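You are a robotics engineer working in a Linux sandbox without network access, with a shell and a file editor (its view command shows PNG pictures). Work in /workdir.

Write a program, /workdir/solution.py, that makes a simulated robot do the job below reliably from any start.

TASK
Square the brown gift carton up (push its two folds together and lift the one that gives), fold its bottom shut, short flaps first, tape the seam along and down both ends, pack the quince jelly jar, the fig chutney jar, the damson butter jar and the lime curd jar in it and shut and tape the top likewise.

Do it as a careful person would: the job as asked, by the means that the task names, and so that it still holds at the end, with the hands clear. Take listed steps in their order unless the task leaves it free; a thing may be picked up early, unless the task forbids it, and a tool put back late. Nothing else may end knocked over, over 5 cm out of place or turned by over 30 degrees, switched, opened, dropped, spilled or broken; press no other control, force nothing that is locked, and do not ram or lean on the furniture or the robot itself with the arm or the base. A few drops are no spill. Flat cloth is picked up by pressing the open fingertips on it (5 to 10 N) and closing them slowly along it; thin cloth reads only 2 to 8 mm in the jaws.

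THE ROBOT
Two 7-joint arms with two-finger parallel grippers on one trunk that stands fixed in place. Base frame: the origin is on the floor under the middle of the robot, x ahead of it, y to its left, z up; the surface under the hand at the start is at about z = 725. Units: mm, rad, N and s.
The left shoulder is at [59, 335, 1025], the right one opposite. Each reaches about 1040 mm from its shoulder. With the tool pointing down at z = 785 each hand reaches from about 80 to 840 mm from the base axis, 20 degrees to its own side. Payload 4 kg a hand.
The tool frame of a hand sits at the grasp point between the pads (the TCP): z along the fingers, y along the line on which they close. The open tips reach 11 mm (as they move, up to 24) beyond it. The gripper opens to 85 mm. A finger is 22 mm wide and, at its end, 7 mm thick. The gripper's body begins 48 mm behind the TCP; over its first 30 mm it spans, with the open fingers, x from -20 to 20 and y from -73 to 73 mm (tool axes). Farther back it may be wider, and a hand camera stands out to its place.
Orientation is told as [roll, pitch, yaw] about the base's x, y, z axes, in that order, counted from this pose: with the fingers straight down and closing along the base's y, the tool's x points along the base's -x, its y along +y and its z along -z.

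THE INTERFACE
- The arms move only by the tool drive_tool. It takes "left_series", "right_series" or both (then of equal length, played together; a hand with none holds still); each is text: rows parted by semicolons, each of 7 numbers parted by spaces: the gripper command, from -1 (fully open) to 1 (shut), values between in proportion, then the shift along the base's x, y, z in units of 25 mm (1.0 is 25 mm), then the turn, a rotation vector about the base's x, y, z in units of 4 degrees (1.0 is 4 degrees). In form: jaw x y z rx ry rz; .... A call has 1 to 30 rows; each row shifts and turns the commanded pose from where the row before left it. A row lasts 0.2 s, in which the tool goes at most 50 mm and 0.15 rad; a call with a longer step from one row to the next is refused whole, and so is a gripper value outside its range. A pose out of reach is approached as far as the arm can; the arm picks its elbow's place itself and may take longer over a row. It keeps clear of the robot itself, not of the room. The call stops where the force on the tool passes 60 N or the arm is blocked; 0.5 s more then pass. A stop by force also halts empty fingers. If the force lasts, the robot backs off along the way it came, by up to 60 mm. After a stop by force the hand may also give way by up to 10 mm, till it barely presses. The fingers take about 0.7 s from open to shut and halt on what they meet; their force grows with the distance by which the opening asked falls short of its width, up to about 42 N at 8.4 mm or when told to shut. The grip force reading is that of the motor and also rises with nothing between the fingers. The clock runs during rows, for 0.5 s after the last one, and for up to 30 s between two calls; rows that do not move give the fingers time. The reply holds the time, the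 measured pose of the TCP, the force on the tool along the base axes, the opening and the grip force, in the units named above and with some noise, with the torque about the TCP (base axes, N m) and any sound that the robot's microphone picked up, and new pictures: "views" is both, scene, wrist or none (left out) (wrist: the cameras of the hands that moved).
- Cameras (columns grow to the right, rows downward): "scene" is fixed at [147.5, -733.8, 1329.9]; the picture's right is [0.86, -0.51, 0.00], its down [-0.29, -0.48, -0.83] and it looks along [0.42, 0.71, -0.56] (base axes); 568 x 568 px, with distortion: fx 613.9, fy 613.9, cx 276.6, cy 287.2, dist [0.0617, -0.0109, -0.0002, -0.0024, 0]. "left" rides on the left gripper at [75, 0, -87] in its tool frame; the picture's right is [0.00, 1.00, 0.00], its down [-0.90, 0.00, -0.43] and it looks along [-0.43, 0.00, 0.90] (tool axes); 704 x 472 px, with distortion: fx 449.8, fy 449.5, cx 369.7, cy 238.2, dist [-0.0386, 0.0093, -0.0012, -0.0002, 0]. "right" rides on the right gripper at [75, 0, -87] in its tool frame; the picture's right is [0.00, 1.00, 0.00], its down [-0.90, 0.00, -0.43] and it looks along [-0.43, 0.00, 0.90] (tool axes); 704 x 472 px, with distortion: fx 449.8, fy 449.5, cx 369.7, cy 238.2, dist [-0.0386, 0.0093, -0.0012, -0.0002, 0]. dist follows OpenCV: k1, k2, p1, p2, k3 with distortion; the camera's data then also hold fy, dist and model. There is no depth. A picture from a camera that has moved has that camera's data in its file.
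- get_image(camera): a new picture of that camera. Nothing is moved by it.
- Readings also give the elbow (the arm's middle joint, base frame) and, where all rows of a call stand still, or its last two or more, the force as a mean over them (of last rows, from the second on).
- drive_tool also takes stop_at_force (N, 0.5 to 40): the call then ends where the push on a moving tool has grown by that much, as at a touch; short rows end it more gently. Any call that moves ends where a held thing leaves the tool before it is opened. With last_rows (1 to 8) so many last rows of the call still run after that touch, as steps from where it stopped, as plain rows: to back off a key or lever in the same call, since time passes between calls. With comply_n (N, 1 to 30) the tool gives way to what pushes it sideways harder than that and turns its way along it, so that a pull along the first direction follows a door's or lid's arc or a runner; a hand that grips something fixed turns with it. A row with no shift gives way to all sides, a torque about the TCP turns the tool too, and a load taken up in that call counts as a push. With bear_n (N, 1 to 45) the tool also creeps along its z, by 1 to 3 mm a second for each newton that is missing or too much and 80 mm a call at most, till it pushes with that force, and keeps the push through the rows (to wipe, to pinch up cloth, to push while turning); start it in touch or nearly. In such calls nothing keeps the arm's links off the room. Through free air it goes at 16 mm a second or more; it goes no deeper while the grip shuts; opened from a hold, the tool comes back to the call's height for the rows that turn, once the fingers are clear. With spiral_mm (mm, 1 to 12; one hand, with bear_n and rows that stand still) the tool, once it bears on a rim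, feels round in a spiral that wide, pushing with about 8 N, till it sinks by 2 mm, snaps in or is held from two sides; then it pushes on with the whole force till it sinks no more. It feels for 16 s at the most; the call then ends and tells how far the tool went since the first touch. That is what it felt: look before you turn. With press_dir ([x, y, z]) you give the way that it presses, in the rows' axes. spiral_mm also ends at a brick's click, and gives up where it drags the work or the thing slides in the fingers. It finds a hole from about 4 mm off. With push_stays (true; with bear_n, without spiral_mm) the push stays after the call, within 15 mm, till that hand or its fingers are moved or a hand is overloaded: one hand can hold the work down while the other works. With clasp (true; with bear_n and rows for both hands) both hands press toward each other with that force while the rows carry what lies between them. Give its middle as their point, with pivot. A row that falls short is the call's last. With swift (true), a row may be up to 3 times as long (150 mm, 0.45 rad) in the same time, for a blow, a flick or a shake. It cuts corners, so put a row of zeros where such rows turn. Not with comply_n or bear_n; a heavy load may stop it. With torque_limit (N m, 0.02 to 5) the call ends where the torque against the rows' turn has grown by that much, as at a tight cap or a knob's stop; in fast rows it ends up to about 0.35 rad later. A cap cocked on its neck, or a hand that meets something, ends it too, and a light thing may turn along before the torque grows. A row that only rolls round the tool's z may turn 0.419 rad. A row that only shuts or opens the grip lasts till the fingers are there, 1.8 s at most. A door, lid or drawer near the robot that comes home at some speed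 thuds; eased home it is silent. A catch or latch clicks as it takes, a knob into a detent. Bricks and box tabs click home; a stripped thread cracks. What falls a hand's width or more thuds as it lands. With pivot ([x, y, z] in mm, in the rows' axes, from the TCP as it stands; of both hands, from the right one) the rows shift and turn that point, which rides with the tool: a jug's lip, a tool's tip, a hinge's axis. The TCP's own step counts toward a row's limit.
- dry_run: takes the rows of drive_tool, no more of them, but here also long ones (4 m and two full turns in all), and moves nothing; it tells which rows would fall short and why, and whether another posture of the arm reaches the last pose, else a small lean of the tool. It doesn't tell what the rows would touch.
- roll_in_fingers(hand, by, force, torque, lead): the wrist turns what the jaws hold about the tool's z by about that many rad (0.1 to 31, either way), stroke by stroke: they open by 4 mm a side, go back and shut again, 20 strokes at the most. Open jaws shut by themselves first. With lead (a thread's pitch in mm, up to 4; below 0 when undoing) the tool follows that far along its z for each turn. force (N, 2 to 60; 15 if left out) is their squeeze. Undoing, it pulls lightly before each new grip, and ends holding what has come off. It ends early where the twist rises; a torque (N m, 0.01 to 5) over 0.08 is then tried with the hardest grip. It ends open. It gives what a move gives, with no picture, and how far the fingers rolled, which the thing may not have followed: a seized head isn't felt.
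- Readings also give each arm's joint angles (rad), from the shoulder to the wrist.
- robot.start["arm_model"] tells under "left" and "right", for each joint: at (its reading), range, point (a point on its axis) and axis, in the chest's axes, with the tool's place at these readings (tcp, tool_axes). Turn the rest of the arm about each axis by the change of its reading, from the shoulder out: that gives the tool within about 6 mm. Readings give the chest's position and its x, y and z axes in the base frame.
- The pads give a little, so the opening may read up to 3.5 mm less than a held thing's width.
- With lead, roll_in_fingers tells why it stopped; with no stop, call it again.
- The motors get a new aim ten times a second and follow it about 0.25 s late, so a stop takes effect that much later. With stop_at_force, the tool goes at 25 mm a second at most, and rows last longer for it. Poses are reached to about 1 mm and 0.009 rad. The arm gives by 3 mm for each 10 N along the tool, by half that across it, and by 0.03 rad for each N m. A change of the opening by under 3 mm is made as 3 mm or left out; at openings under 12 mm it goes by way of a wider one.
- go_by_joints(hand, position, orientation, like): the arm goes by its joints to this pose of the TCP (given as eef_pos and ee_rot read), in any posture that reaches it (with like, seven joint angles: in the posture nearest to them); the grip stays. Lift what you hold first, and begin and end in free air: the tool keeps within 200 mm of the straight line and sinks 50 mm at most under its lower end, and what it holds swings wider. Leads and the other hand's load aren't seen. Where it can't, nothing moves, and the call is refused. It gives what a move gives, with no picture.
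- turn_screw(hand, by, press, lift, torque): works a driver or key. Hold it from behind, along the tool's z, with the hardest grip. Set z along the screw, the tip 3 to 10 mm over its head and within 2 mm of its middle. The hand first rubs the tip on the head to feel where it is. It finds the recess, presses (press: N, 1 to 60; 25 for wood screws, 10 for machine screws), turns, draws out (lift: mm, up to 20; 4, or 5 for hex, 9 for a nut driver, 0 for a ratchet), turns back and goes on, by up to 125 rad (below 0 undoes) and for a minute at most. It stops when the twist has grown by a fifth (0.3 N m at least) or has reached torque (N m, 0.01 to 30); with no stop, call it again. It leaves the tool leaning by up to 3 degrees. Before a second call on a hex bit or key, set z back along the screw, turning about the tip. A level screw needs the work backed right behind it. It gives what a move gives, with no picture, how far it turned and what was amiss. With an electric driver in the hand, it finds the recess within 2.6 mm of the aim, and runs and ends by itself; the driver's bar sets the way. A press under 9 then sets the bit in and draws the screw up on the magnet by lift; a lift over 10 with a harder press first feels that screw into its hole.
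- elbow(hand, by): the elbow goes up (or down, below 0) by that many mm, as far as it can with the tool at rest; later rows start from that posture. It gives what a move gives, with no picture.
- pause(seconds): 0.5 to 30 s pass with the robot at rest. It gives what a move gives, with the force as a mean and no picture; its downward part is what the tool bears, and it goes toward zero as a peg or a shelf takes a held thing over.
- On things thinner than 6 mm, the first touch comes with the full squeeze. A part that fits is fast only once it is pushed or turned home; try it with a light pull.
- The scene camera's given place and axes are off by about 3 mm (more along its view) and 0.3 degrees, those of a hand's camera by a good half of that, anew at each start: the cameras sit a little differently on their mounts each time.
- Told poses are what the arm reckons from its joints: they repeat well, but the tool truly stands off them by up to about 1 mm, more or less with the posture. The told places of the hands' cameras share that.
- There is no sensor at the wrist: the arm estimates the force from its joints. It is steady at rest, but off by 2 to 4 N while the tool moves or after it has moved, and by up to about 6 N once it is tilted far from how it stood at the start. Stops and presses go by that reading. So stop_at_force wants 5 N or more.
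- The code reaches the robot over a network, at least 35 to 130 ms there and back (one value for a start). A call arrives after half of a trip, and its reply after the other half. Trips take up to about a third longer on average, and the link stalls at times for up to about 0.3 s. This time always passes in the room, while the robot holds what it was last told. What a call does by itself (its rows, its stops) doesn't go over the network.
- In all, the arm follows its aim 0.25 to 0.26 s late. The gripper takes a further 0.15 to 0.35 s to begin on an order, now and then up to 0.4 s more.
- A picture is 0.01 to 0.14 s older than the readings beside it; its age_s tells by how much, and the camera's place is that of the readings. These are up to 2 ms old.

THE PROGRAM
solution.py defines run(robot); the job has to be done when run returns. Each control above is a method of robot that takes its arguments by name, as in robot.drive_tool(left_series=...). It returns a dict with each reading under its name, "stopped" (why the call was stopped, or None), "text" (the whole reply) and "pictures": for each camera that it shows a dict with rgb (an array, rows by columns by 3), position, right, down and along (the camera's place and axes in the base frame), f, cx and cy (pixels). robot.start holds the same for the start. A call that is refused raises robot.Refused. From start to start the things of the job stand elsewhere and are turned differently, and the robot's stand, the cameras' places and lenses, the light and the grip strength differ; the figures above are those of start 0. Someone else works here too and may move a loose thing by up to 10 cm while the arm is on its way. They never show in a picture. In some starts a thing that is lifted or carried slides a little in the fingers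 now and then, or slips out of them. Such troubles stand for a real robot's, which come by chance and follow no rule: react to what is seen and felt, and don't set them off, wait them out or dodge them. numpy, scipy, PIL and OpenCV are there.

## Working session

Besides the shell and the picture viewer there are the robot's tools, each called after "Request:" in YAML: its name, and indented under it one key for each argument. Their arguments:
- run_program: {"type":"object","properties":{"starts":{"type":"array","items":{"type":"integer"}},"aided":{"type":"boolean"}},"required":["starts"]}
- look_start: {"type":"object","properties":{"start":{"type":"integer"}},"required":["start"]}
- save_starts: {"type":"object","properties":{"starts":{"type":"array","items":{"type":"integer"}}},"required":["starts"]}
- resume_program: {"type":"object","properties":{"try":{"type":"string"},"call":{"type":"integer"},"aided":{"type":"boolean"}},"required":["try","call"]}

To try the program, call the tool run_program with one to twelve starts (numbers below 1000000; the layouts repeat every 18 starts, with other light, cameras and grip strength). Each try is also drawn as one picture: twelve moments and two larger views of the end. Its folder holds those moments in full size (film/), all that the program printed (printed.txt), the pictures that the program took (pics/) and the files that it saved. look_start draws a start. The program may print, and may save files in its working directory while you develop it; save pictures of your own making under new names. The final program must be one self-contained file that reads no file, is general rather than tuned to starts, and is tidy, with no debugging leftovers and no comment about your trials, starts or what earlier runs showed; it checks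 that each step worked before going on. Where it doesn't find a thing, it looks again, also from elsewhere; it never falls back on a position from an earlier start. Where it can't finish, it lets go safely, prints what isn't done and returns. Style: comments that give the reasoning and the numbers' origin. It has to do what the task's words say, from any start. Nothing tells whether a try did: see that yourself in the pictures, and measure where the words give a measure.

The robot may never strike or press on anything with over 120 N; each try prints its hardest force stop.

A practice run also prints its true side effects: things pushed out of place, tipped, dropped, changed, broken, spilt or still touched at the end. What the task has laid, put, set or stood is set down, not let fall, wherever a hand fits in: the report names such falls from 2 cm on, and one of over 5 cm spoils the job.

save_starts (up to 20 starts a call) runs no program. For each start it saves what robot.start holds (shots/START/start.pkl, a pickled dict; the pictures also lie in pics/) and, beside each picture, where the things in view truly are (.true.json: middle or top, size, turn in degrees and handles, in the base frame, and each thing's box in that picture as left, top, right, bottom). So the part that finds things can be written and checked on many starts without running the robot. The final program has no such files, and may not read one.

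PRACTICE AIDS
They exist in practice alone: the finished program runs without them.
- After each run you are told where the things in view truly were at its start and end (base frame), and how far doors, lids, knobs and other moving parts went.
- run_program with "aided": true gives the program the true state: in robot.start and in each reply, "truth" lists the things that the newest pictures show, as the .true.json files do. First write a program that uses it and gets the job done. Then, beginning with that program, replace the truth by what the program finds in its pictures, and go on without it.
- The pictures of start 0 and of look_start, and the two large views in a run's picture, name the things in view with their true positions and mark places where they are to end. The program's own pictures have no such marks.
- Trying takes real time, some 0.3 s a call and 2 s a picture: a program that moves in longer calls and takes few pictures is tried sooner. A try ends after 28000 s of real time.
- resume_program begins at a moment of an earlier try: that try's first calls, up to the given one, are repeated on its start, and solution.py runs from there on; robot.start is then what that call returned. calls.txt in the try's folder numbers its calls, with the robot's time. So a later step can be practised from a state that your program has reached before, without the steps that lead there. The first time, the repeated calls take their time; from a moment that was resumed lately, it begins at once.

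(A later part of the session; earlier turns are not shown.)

View /workdir/tmp/sc0.png

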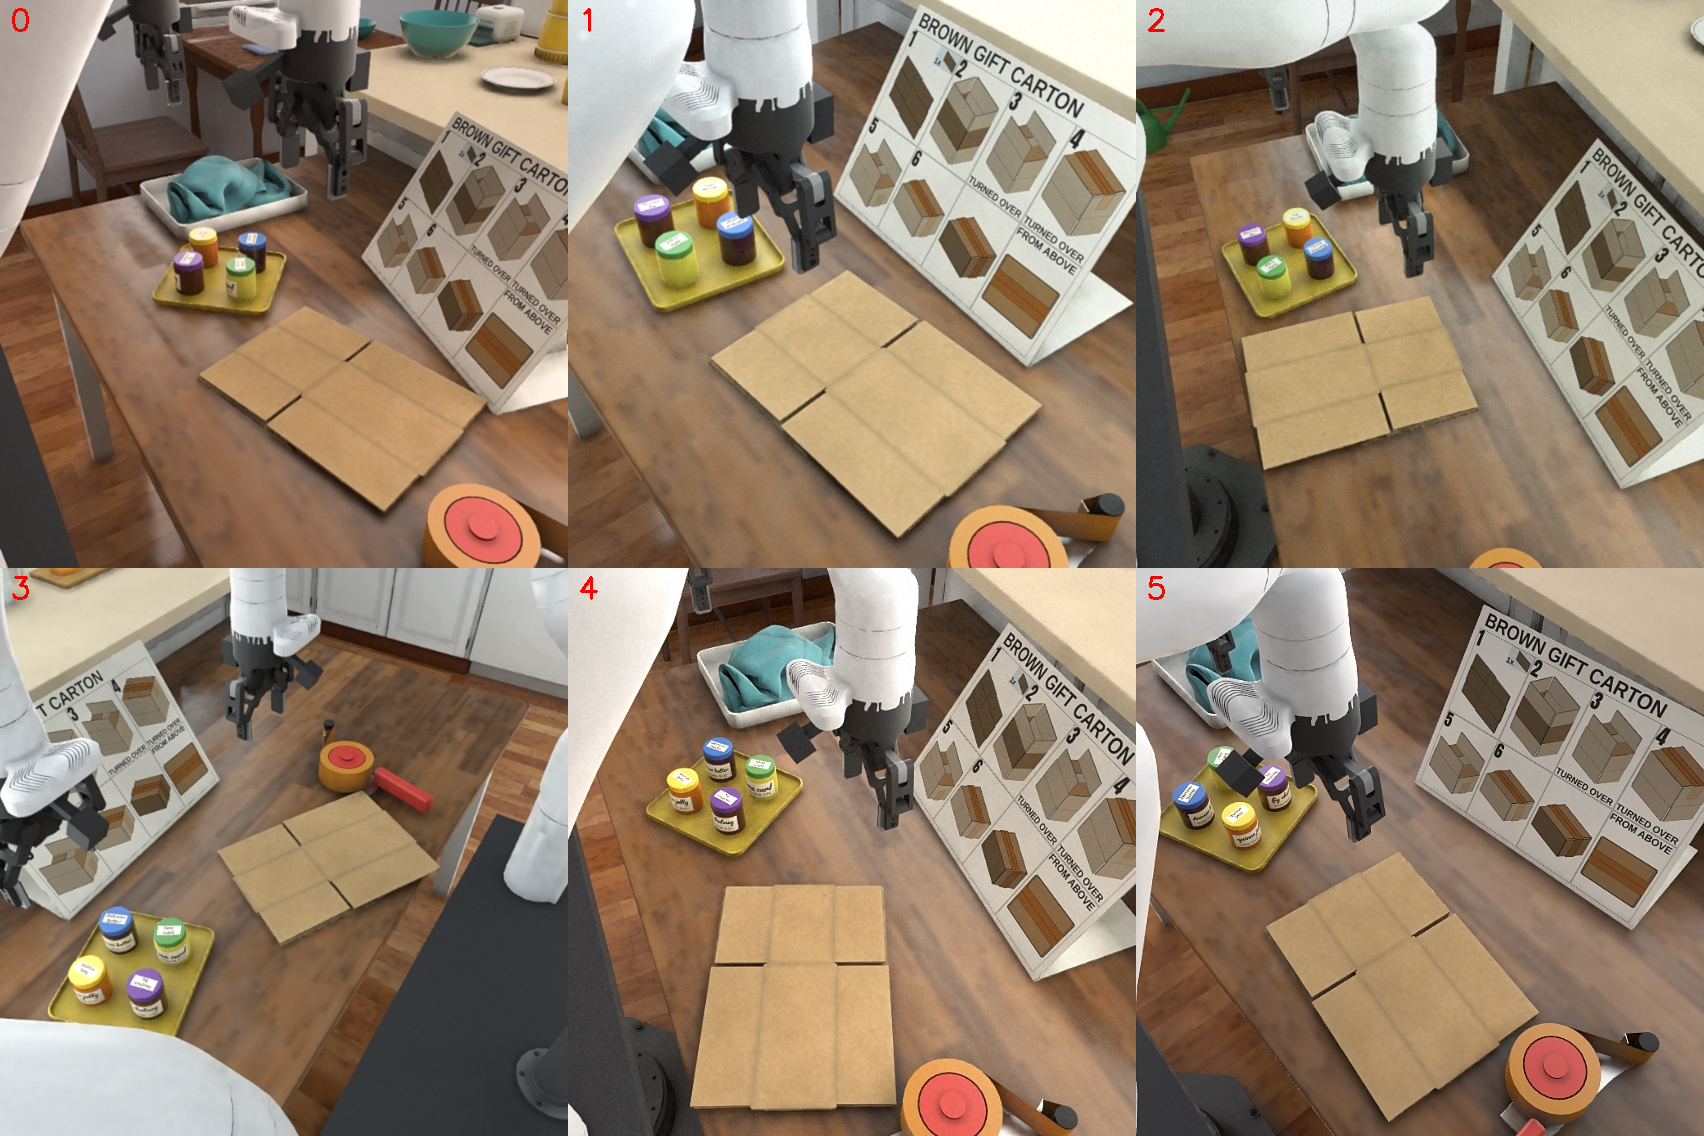

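View /workdir/tmp/sc1.png

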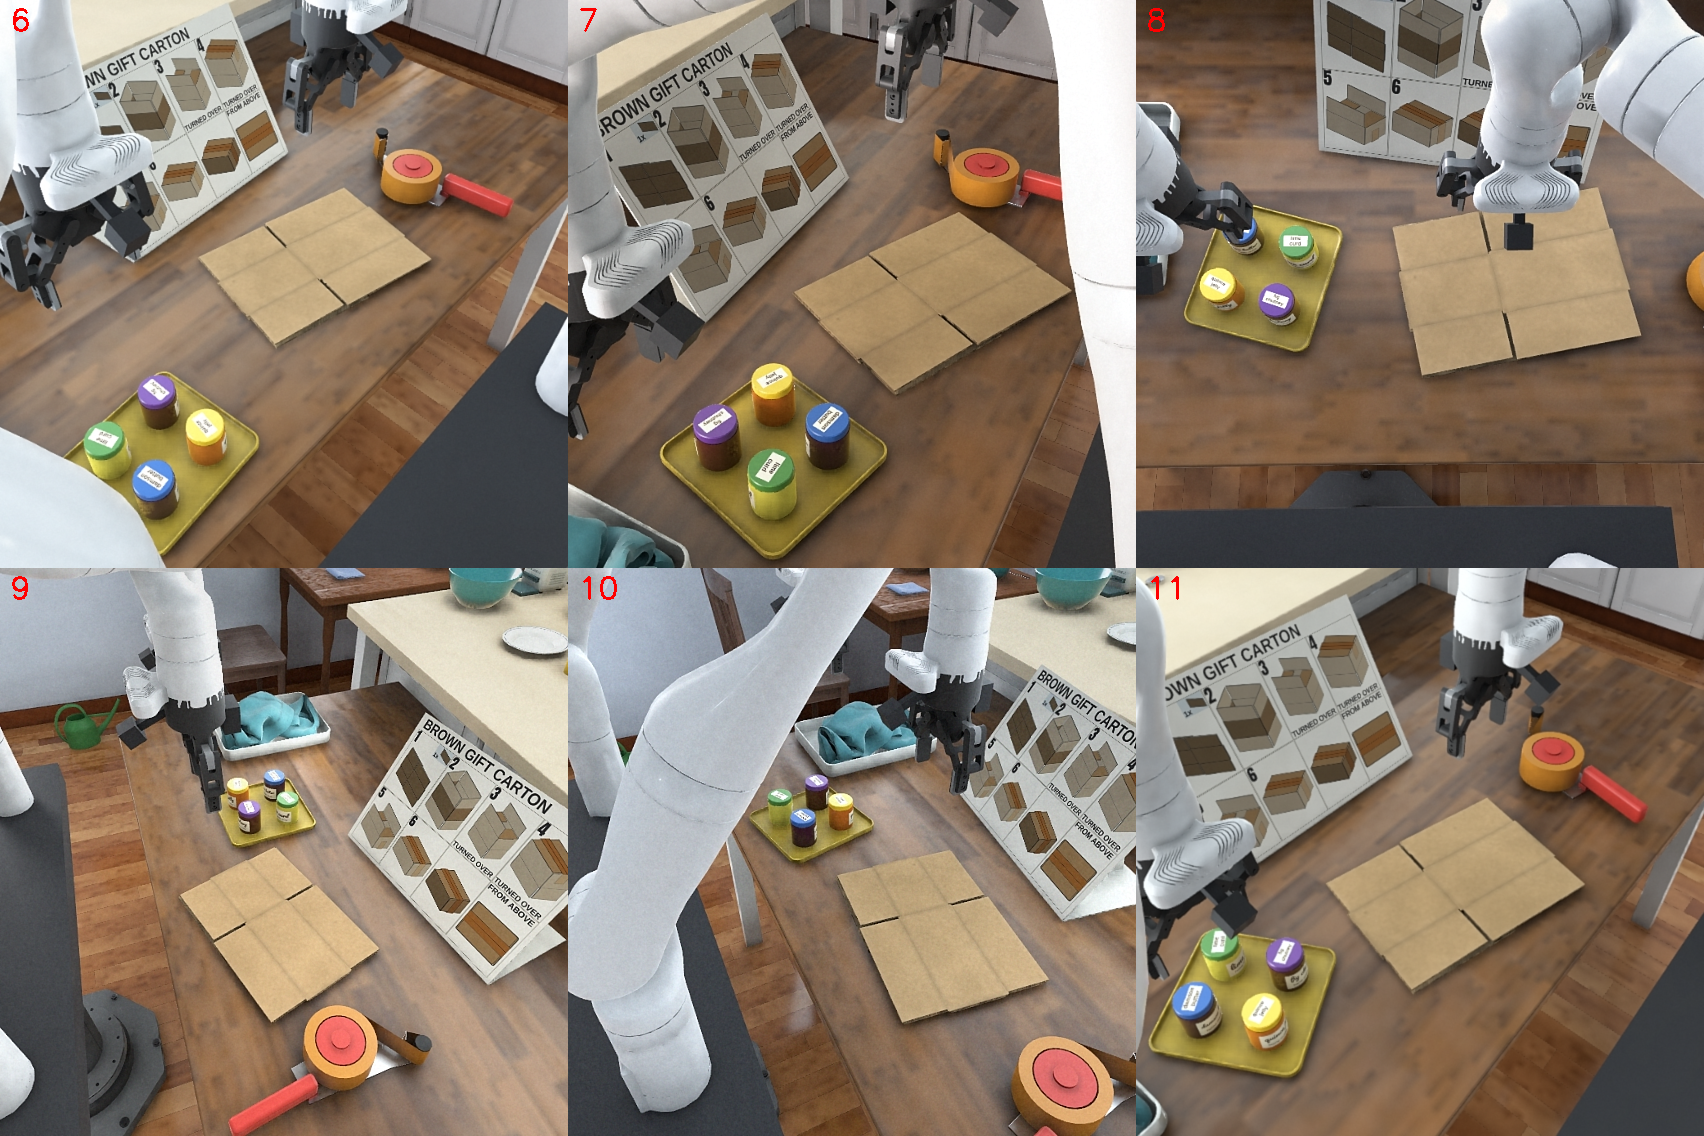

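View /workdir/tmp/sc2.png

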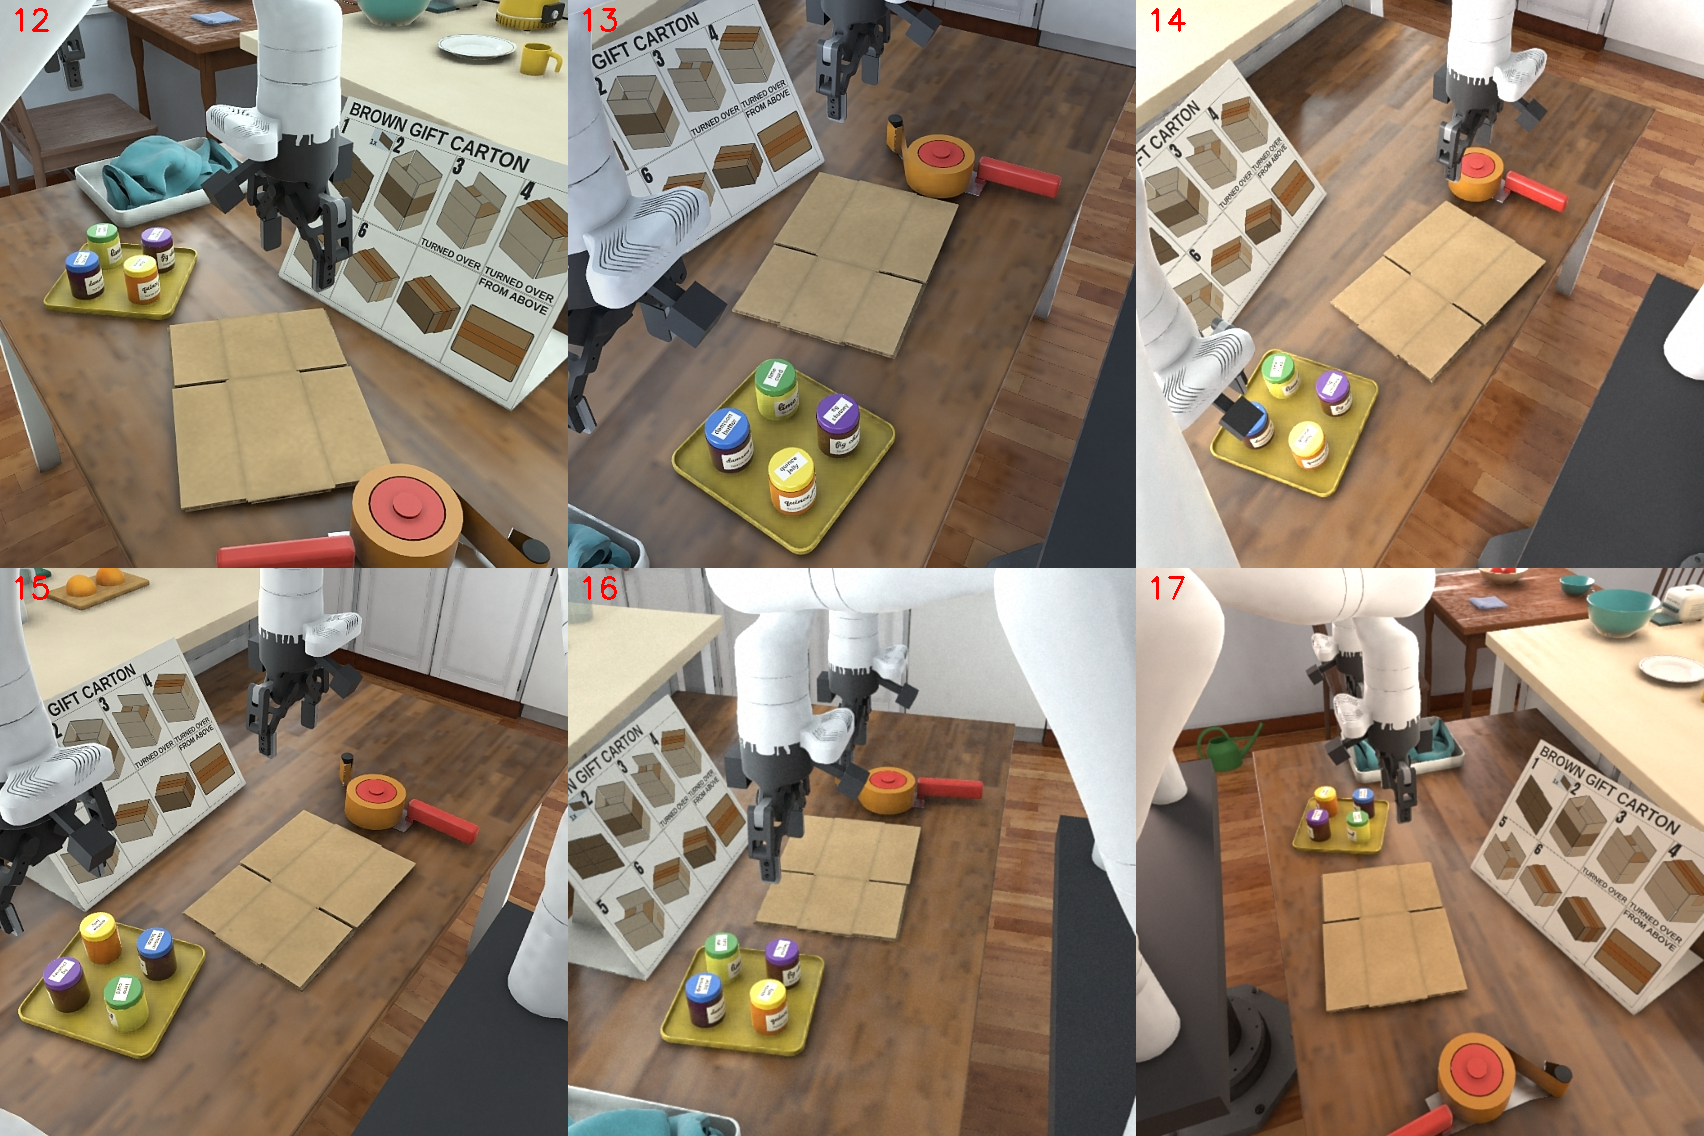

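```bash
cd /workdir; python3 -c "
import json,pickle
for i in range(18):
    T={}
    for c in ['scene','left','right']:
        for t in json.load(open(f'shots/{i}/pics/000_{c}.true.json'))['things']: T[t['name']]=t
    s=pickle.load(open(f'shots/{i}/start.pkl','rb'))
    print('---',i, 'cam',s['pictures']['scene']['position'], s['left_eef_pos'],s['right_eef_pos'],s['chest position'])
    for n,t in T.items():
        if 'flap' in n or 'wall' in n or 'jar' in n and 'tray' not in n or 'shorts' in n: continue
        print('  ',n,{k:v for k,v in t.items() if k not in('name','box')})
"; python3 -c "
import json
T={}
for c in ['scene','left','right']:
    for t in json.load(open(f'/workdir/shots/3/pics/000_{c}.true.json'))['things']: T[t['name']]=t
for n,t in T.items(): print(t)
"
```

```text
--- 0 cam [ 147.5 -733.8 1329.9] [500.0, 213.3, 1033.0] [493.5, -227.6, 1061.0] [-0.1, -0.1, 1024.8]
   brown gift carton {'centre': [524.0, -174.0, 727.0], 'size': [190.0, 96.0, 4.0], 'yaw': -74.0, 'tilt': 0, 'foot_top_z': [725.0, 728.0]}
   brown gift carton inside {'top': [483.0, -185.0, 798.0], 'size': [178.0, 128.0], 'yaw': -74.0}
   yellow jar tray {'centre': [531.0, 95.0, 731.0], 'size': [190.0, 200.0, 12.0], 'yaw': -132.0, 'tilt': 0, 'foot_top_z': [725.0, 737.0]}
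--- 1 cam [ 222.5 -700.1 1454.5] [441.7, 128.0, 1054.3] [479.3, -256.8, 1027.8] [-0.0, -0.0, 1024.9]
   brown gift carton {'centre': [585.0, -184.0, 727.0], 'size': [190.0, 96.0, 4.0], 'yaw': -84.0, 'tilt': 0, 'foot_top_z': [725.0, 728.0]}
   brown gift carton inside {'top': [543.0, -189.0, 798.0], 'size': [178.0, 128.0], 'yaw': -84.0}
   yellow jar tray {'centre': [551.0, 89.0, 731.0], 'size': [190.0, 200.0, 12.0], 'yaw': 172.0, 'tilt': 0, 'foot_top_z': [725.0, 737.0]}
--- 2 cam [ 331.6 -701.1 1580.4] [433.2, 153.4, 1064.7] [501.2, -210.8, 1061.2] [0.0, 0.1, 1024.7]
   brown gift carton {'centre': [513.0, -157.0, 727.0], 'size': [190.0, 96.0, 4.0], 'yaw': 177.0, 'tilt': 0, 'foot_top_z': [725.0, 728.0]}
   brown gift carton inside {'top': [515.0, -115.0, 798.0], 'size': [178.0, 128.0], 'yaw': 177.0}
   yellow jar tray {'centre': [398.0, 116.0, 731.0], 'size': [190.0, 200.0, 12.0], 'yaw': -169.0, 'tilt': 0, 'foot_top_z': [725.0, 737.0]}
   parcel leaflet {'centre': [830.0, -250.0, 858.0], 'size': [420.0, 193.0, 265.0], 'yaw': -90.0, 'tilt': 0, 'foot_top_z': [725.0, 990.0]}
--- 3 cam [  84.8  429.2 1479.8] [495.4, 224.0, 1035.7] [510.8, -185.6, 982.6] [0.1, -0.1, 1024.8]
   brown gift carton {'centre': [415.0, -131.0, 727.0], 'size': [190.0, 96.0, 4.0], 'yaw': -118.0, 'tilt': 0, 'foot_top_z': [725.0, 728.0]}
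   brown gift carton inside {'top': [377.0, -111.0, 798.0], 'size': [178.0, 128.0], 'yaw': -118.0}
   yellow jar tray {'centre': [512.0, 163.0, 731.0], 'size': [190.0, 200.0, 12.0], 'yaw': -162.0, 'tilt': 0, 'foot_top_z': [725.0, 737.0]}
   parcel leaflet {'centre': [771.0, -58.0, 858.0], 'size': [420.0, 193.0, 265.0], 'yaw': -89.0, 'tilt': 0, 'foot_top_z': [725.0, 990.0]}
   red tape gun {'centre': [429.0, -421.0, 754.0], 'size': [307.0, 125.0, 58.0], 'yaw': -14.0, 'tilt': 0, 'foot_top_z': [725.0, 783.0], 'handles': [[334.0, -415.0, 754.0]]}
--- 4 cam [ 267.  -675.7 1504.1] [423.8, 178.8, 1070.1] [503.9, -203.5, 998.3] [-0.2, 0.2, 1024.8]
   brown gift carton {'centre': [417.0, -181.0, 727.0], 'size': [190.0, 96.0, 4.0], 'yaw': -114.0, 'tilt': 0, 'foot_top_z': [725.0, 728.0]}
   brown gift carton inside {'top': [379.0, -164.0, 798.0], 'size': [178.0, 128.0], 'yaw': -114.0}
   parcel leaflet {'centre': [782.0, -164.0, 858.0], 'size': [420.0, 193.0, 265.0], 'yaw': -93.0, 'tilt': 0, 'foot_top_z': [725.0, 990.0]}
--- 5 cam [ 209.5 -539.2 1578.4] [496.7, 220.5, 994.7] [432.1, -157.4, 1064.0] [0.0, 0.1, 1024.6]
   brown gift carton {'centre': [469.0, -143.0, 727.0], 'size': [190.0, 96.0, 4.0], 'yaw': -96.0, 'tilt': 0, 'foot_top_z': [725.0, 728.0]}
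   brown gift carton inside {'top': [427.0, -138.0, 798.0], 'size': [178.0, 128.0], 'yaw': -96.0}
   yellow jar tray {'centre': [454.0, 174.0, 731.0], 'size': [190.0, 200.0, 12.0], 'yaw': 22.0, 'tilt': 0, 'foot_top_z': [725.0, 737.0]}
--- 6 cam [  20.6  334.  1499.3] [439.6, 133.1, 1059.2] [475.3, -263.6, 1041.9] [-0.0, 0.1, 1024.7]
   brown gift carton {'centre': [517.0, -225.0, 727.0], 'size': [190.0, 96.0, 4.0], 'yaw': -102.0, 'tilt': 0, 'foot_top_z': [725.0, 728.0]}
   brown gift carton inside {'top': [476.0, -216.0, 798.0], 'size': [178.0, 128.0], 'yaw': -102.0}
   yellow jar tray {'centre': [409.0, 127.0, 731.0], 'size': [190.0, 200.0, 12.0], 'yaw': 5.0, 'tilt': 0, 'foot_top_z': [725.0, 737.0]}
   parcel leaflet {'centre': [830.0, -283.0, 858.0], 'size': [420.0, 193.0, 265.0], 'yaw': -87.0, 'tilt': 0, 'foot_top_z': [725.0, 990.0]}
--- 7 cam [ 162.8  624.1 1448.2] [517.8, 353.3, 985.4] [452.9, -77.4, 1071.0] [-0.0, -0.2, 1024.9]
   brown gift carton {'centre': [465.0, -88.0, 727.0], 'size': [190.0, 96.0, 4.0], 'yaw': -115.0, 'tilt': 0, 'foot_top_z': [725.0, 728.0]}
   brown gift carton inside {'top': [427.0, -70.0, 798.0], 'size': [178.0, 128.0], 'yaw': -115.0}
   shallow washing tub {'centre': [620.0, 465.0, 743.0], 'size': [300.0, 230.0, 36.0], 'yaw': 0.0, 'tilt': 0, 'foot_top_z': [725.0, 761.0]}
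   yellow jar tray {'centre': [481.0, 196.0, 731.0], 'size': [190.0, 200.0, 12.0], 'yaw': 76.0, 'tilt': 0, 'foot_top_z': [725.0, 737.0]}
--- 8 cam [ 195.6 -116.1 1709.5] [445.6, 112.7, 1049.8] [497.8, -217.4, 1007.6] [-0.2, 0.0, 1024.8]
   brown gift carton {'centre': [473.0, -199.0, 727.0], 'size': [190.0, 96.0, 4.0], 'yaw': -79.0, 'tilt': 0, 'foot_top_z': [725.0, 728.0]}
   brown gift carton inside {'top': [432.0, -207.0, 798.0], 'size': [178.0, 128.0], 'yaw': -79.0}
   yellow jar tray {'centre': [497.0, 103.0, 731.0], 'size': [190.0, 200.0, 12.0], 'yaw': -106.0, 'tilt': 0, 'foot_top_z': [725.0, 737.0]}
   parcel leaflet {'centre': [768.0, -193.0, 858.0], 'size': [420.0, 193.0, 265.0], 'yaw': -98.0, 'tilt': 0, 'foot_top_z': [725.0, 990.0]}
--- 9 cam [ 348.1 -705.9 1501. ] [497.7, 216.8, 984.0] [434.0, -151.6, 1065.1] [-0.1, -0.1, 1024.8]
   brown gift carton {'centre': [506.0, -110.0, 727.0], 'size': [190.0, 96.0, 4.0], 'yaw': -73.0, 'tilt': 0, 'foot_top_z': [725.0, 728.0]}
   brown gift carton inside {'top': [466.0, -122.0, 798.0], 'size': [178.0, 128.0], 'yaw': -73.0}
   yellow jar tray {'centre': [602.0, 135.0, 731.0], 'size': [190.0, 200.0, 12.0], 'yaw': -88.0, 'tilt': 0, 'foot_top_z': [725.0, 737.0]}
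--- 10 cam [ 118.3 -744.2 1420.7] [505.3, 199.3, 1025.6] [503.3, -204.5, 1015.5] [-0.1, 0.1, 1024.9]
   brown gift carton {'centre': [510.0, -167.0, 727.0], 'size': [190.0, 96.0, 4.0], 'yaw': -97.0, 'tilt': 0, 'foot_top_z': [725.0, 728.0]}
   brown gift carton inside {'top': [468.0, -162.0, 798.0], 'size': [178.0, 128.0], 'yaw': -97.0}
   yellow jar tray {'centre': [424.0, 112.0, 731.0], 'size': [190.0, 200.0, 12.0], 'yaw': 102.0, 'tilt': 0, 'foot_top_z': [725.0, 737.0]}
--- 11 cam [ 117.4  352.2 1528.4] [506.5, 197.7, 1007.2] [490.3, -235.0, 999.8] [-0.0, 0.1, 1024.8]
   brown gift carton {'centre': [502.0, -130.0, 727.0], 'size': [190.0, 96.0, 4.0], 'yaw': -106.0, 'tilt': 0, 'foot_top_z': [725.0, 728.0]}
   brown gift carton inside {'top': [461.0, -118.0, 798.0], 'size': [178.0, 128.0], 'yaw': -106.0}
   yellow jar tray {'centre': [578.0, 139.0, 731.0], 'size': [190.0, 200.0, 12.0], 'yaw': -62.0, 'tilt': 0, 'foot_top_z': [725.0, 737.0]}
--- 12 cam [ 218.2 -732.4 1340.5] [497.4, 219.5, 1043.0] [558.9, -263.0, 970.2] [-0.0, -0.1, 1024.9]
   brown gift carton {'centre': [588.0, -136.0, 727.0], 'size': [190.0, 96.0, 4.0], 'yaw': -113.0, 'tilt': 0, 'foot_top_z': [725.0, 728.0]}
   brown gift carton inside {'top': [549.0, -120.0, 798.0], 'size': [178.0, 128.0], 'yaw': -113.0}
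   red tape gun {'centre': [525.0, -447.0, 754.0], 'size': [307.0, 125.0, 58.0], 'yaw': -27.0, 'tilt': 0, 'foot_top_z': [725.0, 783.0], 'handles': [[434.0, -420.0, 754.0]]}
--- 13 cam [ 193.2  622.1 1492.5] [491.1, 389.6, 1055.9] [535.6, -90.7, 1012.9] [0.0, 0.0, 1024.8]
   brown gift carton {'centre': [535.0, -37.0, 727.0], 'size': [190.0, 96.0, 4.0], 'yaw': -84.0, 'tilt': 0, 'foot_top_z': [725.0, 728.0]}
   brown gift carton inside {'top': [493.0, -41.0, 798.0], 'size': [178.0, 128.0], 'yaw': -84.0}
   parcel leaflet {'centre': [835.0, -118.0, 858.0], 'size': [420.0, 193.0, 265.0], 'yaw': -105.0, 'tilt': 0, 'foot_top_z': [725.0, 990.0]}
--- 14 cam [ 190.9  312.1 1559.6] [496.6, 221.4, 1016.9] [468.1, -276.5, 1010.7] [-0.2, -0.1, 1024.9]
   brown gift carton {'centre': [498.0, -177.0, 727.0], 'size': [190.0, 96.0, 4.0], 'yaw': -99.0, 'tilt': 0, 'foot_top_z': [725.0, 728.0]}
   brown gift carton inside {'top': [456.0, -171.0, 798.0], 'size': [178.0, 128.0], 'yaw': -99.0}
   yellow jar tray {'centre': [538.0, 95.0, 731.0], 'size': [190.0, 200.0, 12.0], 'yaw': -78.0, 'tilt': 0, 'foot_top_z': [725.0, 737.0]}
   red tape gun {'centre': [520.0, -514.0, 754.0], 'size': [307.0, 125.0, 58.0], 'yaw': -3.0, 'tilt': 0, 'foot_top_z': [725.0, 783.0], 'handles': [[426.0, -526.0, 754.0]]}
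--- 15 cam [  36.2  306.2 1461.7] [447.4, 105.5, 1047.1] [464.3, -283.6, 1021.7] [-0.0, 0.0, 1024.6]
   brown gift carton {'centre': [444.0, -229.0, 727.0], 'size': [190.0, 96.0, 4.0], 'yaw': -91.0, 'tilt': 0, 'foot_top_z': [725.0, 728.0]}
   brown gift carton inside {'top': [402.0, -228.0, 798.0], 'size': [178.0, 128.0], 'yaw': -91.0}
   yellow jar tray {'centre': [544.0, 13.0, 731.0], 'size': [190.0, 200.0, 12.0], 'yaw': 108.0, 'tilt': 0, 'foot_top_z': [725.0, 737.0]}
   red tape gun {'centre': [417.0, -553.0, 754.0], 'size': [307.0, 125.0, 58.0], 'yaw': -2.0, 'tilt': 0, 'foot_top_z': [725.0, 783.0], 'handles': [[323.0, -567.0, 754.0]]}
--- 16 cam [ 266.   875.9 1539.2] [506.8, 195.4, 1045.9] [512.4, -182.3, 980.6] [0.1, 0.0, 1024.9]
   brown gift carton {'centre': [530.0, -128.0, 727.0], 'size': [190.0, 96.0, 4.0], 'yaw': -87.0, 'tilt': 0, 'foot_top_z': [725.0, 728.0]}
   brown gift carton inside {'top': [487.0, -130.0, 798.0], 'size': [178.0, 128.0], 'yaw': -87.0}
   yellow jar tray {'centre': [597.0, 133.0, 731.0], 'size': [190.0, 200.0, 12.0], 'yaw': -85.0, 'tilt': 0, 'foot_top_z': [725.0, 737.0]}
   red tape gun {'centre': [468.0, -471.0, 754.0], 'size': [307.0, 125.0, 58.0], 'yaw': 5.0, 'tilt': 0, 'foot_top_z': [725.0, 783.0], 'handles': [[377.0, -497.0, 754.0]]}
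--- 17 cam [ 338.4 -838.4 1498.6] [519.7, 155.7, 969.8] [498.4, -216.8, 1021.5] [-0.1, -0.0, 1024.7]
   brown gift carton {'centre': [478.0, -160.0, 727.0], 'size': [190.0, 96.0, 4.0], 'yaw': -97.0, 'tilt': 0, 'foot_top_z': [725.0, 728.0]}
   brown gift carton inside {'top': [436.0, -154.0, 798.0], 'size': [178.0, 128.0], 'yaw': -97.0}
   yellow jar tray {'centre': [450.0, 99.0, 731.0], 'size': [190.0, 200.0, 12.0], 'yaw': -111.0, 'tilt': 0, 'foot_top_z': [725.0, 737.0]}
{'name': 'brown gift carton', 'centre': [415.0, -131.0, 727.0], 'size': [190.0, 96.0, 4.0], 'yaw': -118.0, 'tilt': 0, 'foot_top_z': [725.0, 728.0], 'box': [362, -7, 610, 125]}
{'name': 'quince jelly jar', 'centre': [538.0, 220.0, 760.0], 'size': [50.0, 50.0, 62.0], 'yaw': -174.0, 'tilt': 0, 'foot_top_z': [729.0, 791.0]}
{'name': 'brown gift carton inside', 'top': [377.0, -111.0, 798.0], 'size': [178.0, 128.0], 'yaw': -118.0}
{'name': 'fig chutney jar', 'centre': [457.0, 193.0, 760.0], 'size': [50.0, 50.0, 62.0], 'yaw': -165.0, 'tilt': 0, 'foot_top_z': [729.0, 791.0]}
{'name': 'damson butter jar', 'centre': [566.0, 134.0, 760.0], 'size': [50.0, 50.0, 62.0], 'yaw': -156.0, 'tilt': 0, 'foot_top_z': [729.0, 791.0], 'box': [726, 187, 743, 234]}
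{'name': 'lime curd jar', 'centre': [485.0, 107.0, 760.0], 'size': [50.0, 50.0, 62.0], 'yaw': -147.0, 'tilt': 0, 'foot_top_z': [729.0, 791.0], 'box': [728, 85, 742, 135]}
{'name': 'brown gift carton left top flap', 'centre': [497.0, -146.0, 733.0], 'handles': [[521.0, -159.0, 733.0]], 'moves': 'turns', 'axis': [0.47, 0.88, -0.03], 'pivot': [465.0, -129.0, 733.0], 'now': 0.0, 'shut_open': [90.0, 0.0], 'box': [321, 25, 526, 197]}
{'name': 'brown gift carton front top flap', 'centre': [489.0, -170.0, 727.0], 'handles': [[513.0, -183.0, 727.0]], 'moves': 'turns', 'axis': [-0.47, -0.88, 0.0], 'pivot': [457.0, -153.0, 727.0], 'now': 0.0, 'shut_open': [90.0, 0.0], 'box': [312, 28, 472, 199]}
{'name': 'brown gift carton left wall', 'centre': [426.0, -109.0, 733.0], 'moves': 'turns', 'axis': [-0.88, 0.47, 0.0], 'pivot': [394.0, -171.0, 734.0], 'now': 2.0, 'shut_open': [90.0, 0.0], 'box': [363, -16, 608, 122]}
{'name': 'brown gift carton back top flap', 'centre': [424.0, -294.0, 736.0], 'handles': [[448.0, -306.0, 736.0]], 'moves': 'turns', 'axis': [0.47, 0.88, 0.0], 'pivot': [392.0, -277.0, 736.0], 'now': 0.0, 'shut_open': [90.0, 0.0], 'box': [59, -16, 355, 121]}
{'name': 'brown gift carton back wall', 'centre': [349.0, -255.0, 736.0], 'moves': 'turns', 'axis': [-0.88, 0.47, 0.0], 'pivot': [305.0, -339.0, 734.0], 'now': 178.0, 'shut_open': [90.0, 0.0], 'box': [284, -16, 381, 30]}
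{'name': 'yellow jar tray', 'centre': [512.0, 163.0, 731.0], 'size': [190.0, 200.0, 12.0], 'yaw': -162.0, 'tilt': 0, 'foot_top_z': [725.0, 737.0], 'box': [682, 37, 742, 274]}
{'name': 'brown gift carton left bottom flap', 'centre': [356.0, -71.0, 733.0], 'handles': [[321.0, -78.0, 734.0]], 'moves': 'turns', 'axis': [-0.47, -0.88, 0.03], 'pivot': [387.0, -88.0, 733.0], 'now': 0.0, 'shut_open': [90.0, 0.0], 'box': [581, -14, 612, 1]}
{'name': 'brown gift carton front bottom flap', 'centre': [340.0, -92.0, 727.0], 'handles': [[331.0, -52.0, 727.0]], 'moves': 'turns', 'axis': [0.47, 0.88, 0.0], 'pivot': [372.0, -108.0, 727.0], 'now': 0.0, 'shut_open': [90.0, 0.0]}
{'name': 'parcel leaflet', 'centre': [771.0, -58.0, 858.0], 'size': [420.0, 193.0, 265.0], 'yaw': -89.0, 'tilt': 0, 'foot_top_z': [725.0, 990.0], 'box': [258, 309, 742, 491]}
{'name': 'red tape gun', 'centre': [429.0, -421.0, 754.0], 'size': [307.0, 125.0, 58.0], 'yaw': -14.0, 'tilt': 0, 'foot_top_z': [725.0, 783.0], 'handles': [[334.0, -415.0, 754.0]], 'box': [-4, -14, 123, 198]}
```

```bash
mkdir -p /workdir/dev; cd /workdir/dev; cat > lib0.py <<'EOF'
import numpy as np, cv2, time, json, pickle
from scipy.spatial.transform import Rotation as Rot
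R0=np.diag([-1.,1.,-1.])
def rpy2R(r): return Rot.from_euler('xyz',r).as_matrix()@R0
def R2rpy(R): return Rot.from_matrix(R@R0).as_euler('xyz')
def rv(v): return Rot.from_rotvec(np.asarray(v,float)).as_matrix()
def Rz(d): return rv([0,0,np.radians(d)])
def Ry(d): return rv([0,np.radians(d),0])
def Rx(d): return rv([np.radians(d),0,0])
def unit(v): v=np.asarray(v,float); return v/np.linalg.norm(v)
def A(*a): return np.array(a,float)
def frame(z,y=None,x=None):
    z=unit(z)
    if y is not None:
        y=unit(np.asarray(y,float)-z*np.dot(y,z)); x=np.cross(y,z)
    else:
        x=unit(np.asarray(x,float)-z*np.dot(x,z)); y=np.cross(z,x)
    return np.column_stack([x,y,z])
class Bot:
    def __init__(s,robot):
        s.r=robot; s.last=robot.start; s.jaw={h:(-1. if robot.start[h+'_grip_width']>80 else 1.) for h in('left','right')}; s.truth={}
        s.take(robot.start); s.n=0
    def take(s,o):
        if 'left_eef_pos' in o: s.last=o
        for t in o.get('truth') or []: s.truth[t['name']]=t
        return o
    def pose(s,h): return np.array(s.last[h+'_eef_pos'],float), rpy2R(s.last[h+'_ee_rot'])
    def show(s,tag='',hands=('left','right')):
        o=s.last
        for h in hands:
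            print(f"{tag} t={o['clock']} {h} p={o[h+'_eef_pos']} r={o[h+'_ee_rot']} F={o[h+'_force']} T={o[h+'_wrist_torque']} w={o[h+'_grip_width']} gf={o[h+'_grip_force']} q={o[h+'_joint angles']} stop={o['stopped']}")
    def path(s,left=None,right=None,v=30.,w=0.12,views='none',hold=0,**kw):
        """left/right: lists of (p,R[,jaw]) waypoints of equal length"""
        W={h:l for h,l in(('left',left),('right',right)) if l is not None}
        cur={h:s.pose(h) for h in W}; rows={h:[] for h in W}
        for i in range(len(next(iter(W.values())))):
            n=1; d={}
            for h in W:
                p,R=W[h][i][:2]
                if p is None: p=cur[h][0]
                if R is None: R=cur[h][1]
                if len(W[h][i])>2 and W[h][i][2] is not None: s.jaw[h]=W[h][i][2]
                dp=np.asarray(p,float)-cur[h][0]; dr=Rot.from_matrix(R@cur[h][1].T).as_rotvec()
                d[h]=(dp,dr); cur[h]=(np.asarray(p,float),R)
                n=max(n,int(np.ceil(np.linalg.norm(dp)/v-1e-6)),int(np.ceil(np.linalg.norm(dr)/w-1e-6)))
            for h in W:
                rows[h]+=[[s.jaw[h],*(d[h][0]/n/25),*(np.degrees(d[h][1])/n/4)]]*n
        for h in W: rows[h]+=[[s.jaw[h],0,0,0,0,0,0]]*hold
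        N=len(next(iter(rows.values())))
        for k in range(0,N,30):
            a={h+'_series':';'.join(' '.join(f'{x:.4f}' for x in r) for r in rows[h][k:k+30]) for h in W}
            o=s.take(s.r.drive_tool(views=views if k+30>=N else 'none',**a,**kw))
            if o['stopped']: print('STOPPED',o['stopped']); break
        return o
    def go(s,h,p=None,R=None,jaw=None,**kw): return s.path(**{h:[(p,R,jaw)]},**kw)
    def grip(s,h,jaw,**kw): return s.go(h,jaw=jaw,hold=kw.pop('hold',3),**kw)
    def joints(s,h,p,R,like=None):
        a=dict(hand=h,position=[float(x) for x in p],orientation=[float(x) for x in R2rpy(R)])
        if like is not None: a['like']=[float(x) for x in like]
        return s.take(s.r.go_by_joints(**a))
    def pic(s,c):
        o=s.take(s.r.get_image(camera=c)); return o['pictures'][c]
def jawof(w): return float(np.clip(1-2*w/85.,-1,1))
EOF
cat > e1.py <<'EOF'
def run(robot):
    b=Bot(robot); t0=time.time()
    print(robot.start.keys())
    print([m for m in dir(robot) if not m.startswith('_')])
    b.show('start')
    o=b.go('right',[330,-420,900],R0,views='wrist'); b.show('a'); print(o['text']); print(o.keys(), time.time()-t0)
    b.go('right',[450,-420,880],R0,views='wrist'); b.show('a')
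    b.go('right',[540,-420,850],R0,views='wrist'); b.show('a')
    b.go('right',[560,-430,860],Ry(25)@R0,views='wrist'); b.show('a')
    b.go('right',[520,-400,860],Rz(-60)@R0,views='wrist'); b.show('a')
    b.go('right',[520,-350,800],Rz(-70)@Ry(-20)@R0,views='wrist'); b.show('a')
    b.go('right',[520,-350,950],R0); b.show('a')
    b.go('right',[530,-470,880],Rz(80)@R0,views='wrist'); b.show('a')
    b.go('right',[530,-520,800],Rz(80)@Ry(-20)@R0,views='wrist'); b.show('a')
    b.go('right',[530,-420,950],R0); b.show('a')
    b.go('left',[560,0,900],Ry(-35)@R0,views='wrist'); b.show('a')
    b.go('left',[560,-130,900],Ry(-35)@R0,views='wrist'); b.show('a')
    print(time.time()-t0)
    for t in b.truth.values(): print(t)
EOF
cat lib0.py e1.py > ../solution.py
```

```text
(no output)
```

Request:
run_program:
  starts: [3]
  aided: true

```text
start 3: the program ran to its end; ended at 23 s after 12 calls; force stops 0; side effects: none; picture: runs/003_start3/film.png
truly, at the start (base frame, mm): brown gift carton middle [415.0, -131.0, 727.0], turned -118.0 degrees; quince jelly jar middle [538.0, 220.0, 760.0], turned -174.0 degrees; brown gift carton inside top [377.0, -111.0, 798.0], turned -118.0 degrees; fig chutney jar middle [457.0, 193.0, 760.0], turned -165.0 degrees; damson butter jar middle [566.0, 134.0, 760.0], turned -156.0 degrees; lime curd jar middle [485.0, 107.0, 760.0], turned -147.0 degrees; brown gift carton left top flap middle [497.0, -146.0, 733.0], turned to 0.0 degrees (shut 90.0, open 0.0); brown gift carton front top flap middle [489.0, -170.0, 727.0], turned to 0.0 degrees (shut 90.0, open 0.0); brown gift carton left wall middle [426.0, -109.0, 733.0], turned to 2.0 degrees (shut 90.0, open 0.0); brown gift carton back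 top flap middle [424.0, -294.0, 736.0], turned to 0.0 degrees (shut 90.0, open 0.0); brown gift carton back wall middle [349.0, -255.0, 736.0], turned to 178.0 degrees (shut 90.0, open 0.0); yellow jar tray middle [512.0, 163.0, 731.0], turned -162.0 degrees; brown gift carton left bottom flap middle [356.0, -71.0, 733.0], turned to 0.0 degrees (shut 90.0, open 0.0); brown gift carton front bottom flap middle [340.0, -92.0, 727.0], turned to 0.0 degrees (shut 90.0, open 0.0); parcel leaflet middle [771.0, -58.0, 858.0], turned -89.0 degrees; red tape gun middle [429.0, -421.0, 754.0], turned -14.0 degrees
truly, at the end (base frame, mm): brown gift carton middle [415.0, -131.0, 727.0], turned -118.0 degrees; quince jelly jar middle [538.0, 220.0, 760.0], turned -174.0 degrees; fig chutney jar middle [457.0, 193.0, 760.0], turned -165.0 degrees; damson butter jar middle [566.0, 134.0, 760.0], turned -156.0 degrees; lime curd jar middle [485.0, 107.0, 760.0], turned -147.0 degrees; brown gift carton left top flap middle [497.0, -146.0, 733.0], turned to 0.0 degrees (shut 90.0, open 0.0); brown gift carton front top flap middle [489.0, -170.0, 727.0], turned to 0.0 degrees (shut 90.0, open 0.0); red tape gun middle [429.0, -421.0, 754.0], turned -14.0 degrees; brown gift carton left wall middle [426.0, -109.0, 733.0], turned to 2.0 degrees (shut 90.0, open 0.0); parcel leaflet middle [771.0, -58.0, 858.0], turned -89.0 degrees; brown gift carton back top flap middle [424.0, -294.0, 736.0], turned to 0.0 degrees (shut 90.0, open 0.0); brown gift carton left bottom flap middle [356.0, -71.0, 733.0], turned to 0.0 degrees (shut 90.0, open 0.0); brown gift carton front bottom flap middle [340.0, -92.0, 727.0], turned to 0.0 degrees (shut 90.0, open 0.0); brown gift carton back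 wall middle [349.0, -255.0, 736.0], turned to 178.0 degrees (shut 90.0, open 0.0); brown gift carton back bottom flap middle [275.0, -215.0, 736.0], turned to 0.0 degrees (shut 90.0, open 0.0); yellow jar tray middle [512.0, 163.0, 731.0], turned -162.0 degrees
truly, parts that move: brown gift carton left top flap turns from 90 (shut) to 0 (open) degrees: 0 at the start, 0 to 0 on the way, 0 at the end; brown gift carton front top flap turns from 90 (shut) to 0 (open) degrees: 0 at the start, 0 to 0 on the way, 0 at the end; brown gift carton left wall turns from 90 (shut) to 0 (open) degrees: 2 at the start, 2 to 2 on the way, 2 at the end; brown gift carton back top flap turns from 90 (shut) to 0 (open) degrees: 0 at the start, 0 to 0 on the way, 0 at the end; brown gift carton back wall turns from 90 (shut) to 0 (open) degrees: 178 at the start, 178 to 178 on the way, 178 at the end; brown gift carton left bottom flap turns from 90 (shut) to 0 (open) degrees: 0 at the start, 0 to 0 on the way, 0 at the end; brown gift carton front bottom flap turns from 90 (shut) to 0 (open) degrees: 0 at the start, 0 to 0 on the way, 0 at the end; brown gift carton right top flap turns from 90 (shut) to 0 (open) degrees: -0 at the start, -0 to -0 on the way, -0 at the end
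 carton back wall', 'centre': [349.0, -255.0, 736.0], 'moves': 'turns', 'axis': [-0.88, 0.47, 0.0], 'pivot': [305.0, -339.0, 734.0], 'now': 178.0, 'shut_open': [90.0, 0.0]}
{'name': 'yellow jar tray', 'centre': [512.0, 163.0, 731.0], 'size': [190.0, 200.0, 12.0], 'yaw': -162.0, 'tilt': 0, 'foot_top_z': [725.0, 737.0]}
{'name': 'brown gift carton left bottom flap', 'centre': [356.0, -71.0, 733.0], 'handles': [[321.0, -78.0, 734.0]], 'moves': 'turns', 'axis': [-0.47, -0.88, 0.03], 'pivot': [387.0, -88.0, 733.0], 'now': 0.0, 'shut_open': [90.0, 0.0]}
{'name': 'brown gift carton front bottom flap', 'centre': [340.0, -92.0, 727.0], 'handles': [[331.0, -52.0, 727.0]], 'moves': 'turns', 'axis': [0.47, 0.88, 0.0], 'pivot': [372.0, -108.0, 727.0], 'now': 0.0, 'shut_open': [90.0, 0.0]}
{'name': 'parcel leaflet', 'centre': [771.0, -58.0, 858.0], 'size': [420.0, 193.0, 265.0], 'yaw': -89.0, 'tilt': 0, 'foot_top_z': [725.0, 990.0]}
{'name': 'red tape gun', 'centre': [429.0, -421.0, 754.0], 'size': [307.0, 125.0, 58.0], 'yaw': -14.0, 'tilt': 0, 'foot_top_z': [725.0, 783.0], 'handles': [[334.0, -415.0, 754.0]]}
{'name': 'brown gift carton right top flap', 'centre': [408.0, -314.0, 729.0], 'handles': [[432.0, -327.0, 729.0]], 'moves': 'turns', 'axis': [-0.47, -0.88, 0.03], 'pivot': [377.0, -297.0, 729.0], 'now': -0.0, 'shut_open': [90.0, 0.0]}
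{'name': 'brown gift carton right wall', 'centre': [338.0, -277.0, 729.0], 'moves': 'turns', 'axis': [-0.88, 0.47, 0.0], 'pivot': [370.0, -215.0, 728.0], 'now': 2.0, 'shut_open': [90.0, 0.0]}
{'name': 'brown gift carton right bottom flap', 'centre': [267.0, -240.0, 729.0], 'handles': [[253.0, -207.0, 728.0]], 'moves': 'turns', 'axis': [0.47, 0.88, -0.03], 'pivot': [298.0, -256.0, 729.0], 'now': -0.0, 'shut_open': [90.0, 0.0]}
{'name': 'brown gift carton back bottom flap', 'centre': [275.0, -215.0, 736.0], 'handles': [[237.0, -230.0, 736.0]], 'moves': 'turns', 'axis': [-0.47, -0.88, 0.0], 'pivot': [307.0, -232.0, 736.0], 'now': 0.0, 'shut_open': [90.0, 0.0]}
{'name': 'teal shorts', 'centre': [611.0, 463.0, 761.0], 'corners': [[517.0, 520.0, 744.0], [491.0, 364.0, 739.0], [736.0, 374.0, 746.0], [762.0, 531.0, 773.0]], 'top_z': 824.0, 'own_corners': [[571.0, 415.0, 730.0], [681.0, 435.0, 730.0], [698.0, 412.0, 754.0], [568.0, 371.0, 734.0]], 'lies_open': 0.2, 'neck': [696.0, 455.0, 774.0]}
{'name': 'shallow washing tub', 'centre': [620.0, 465.0, 743.0], 'size': [300.0, 230.0, 36.0], 'yaw': 0.0, 'tilt': 0, 'foot_top_z': [725.0, 761.0]}
```

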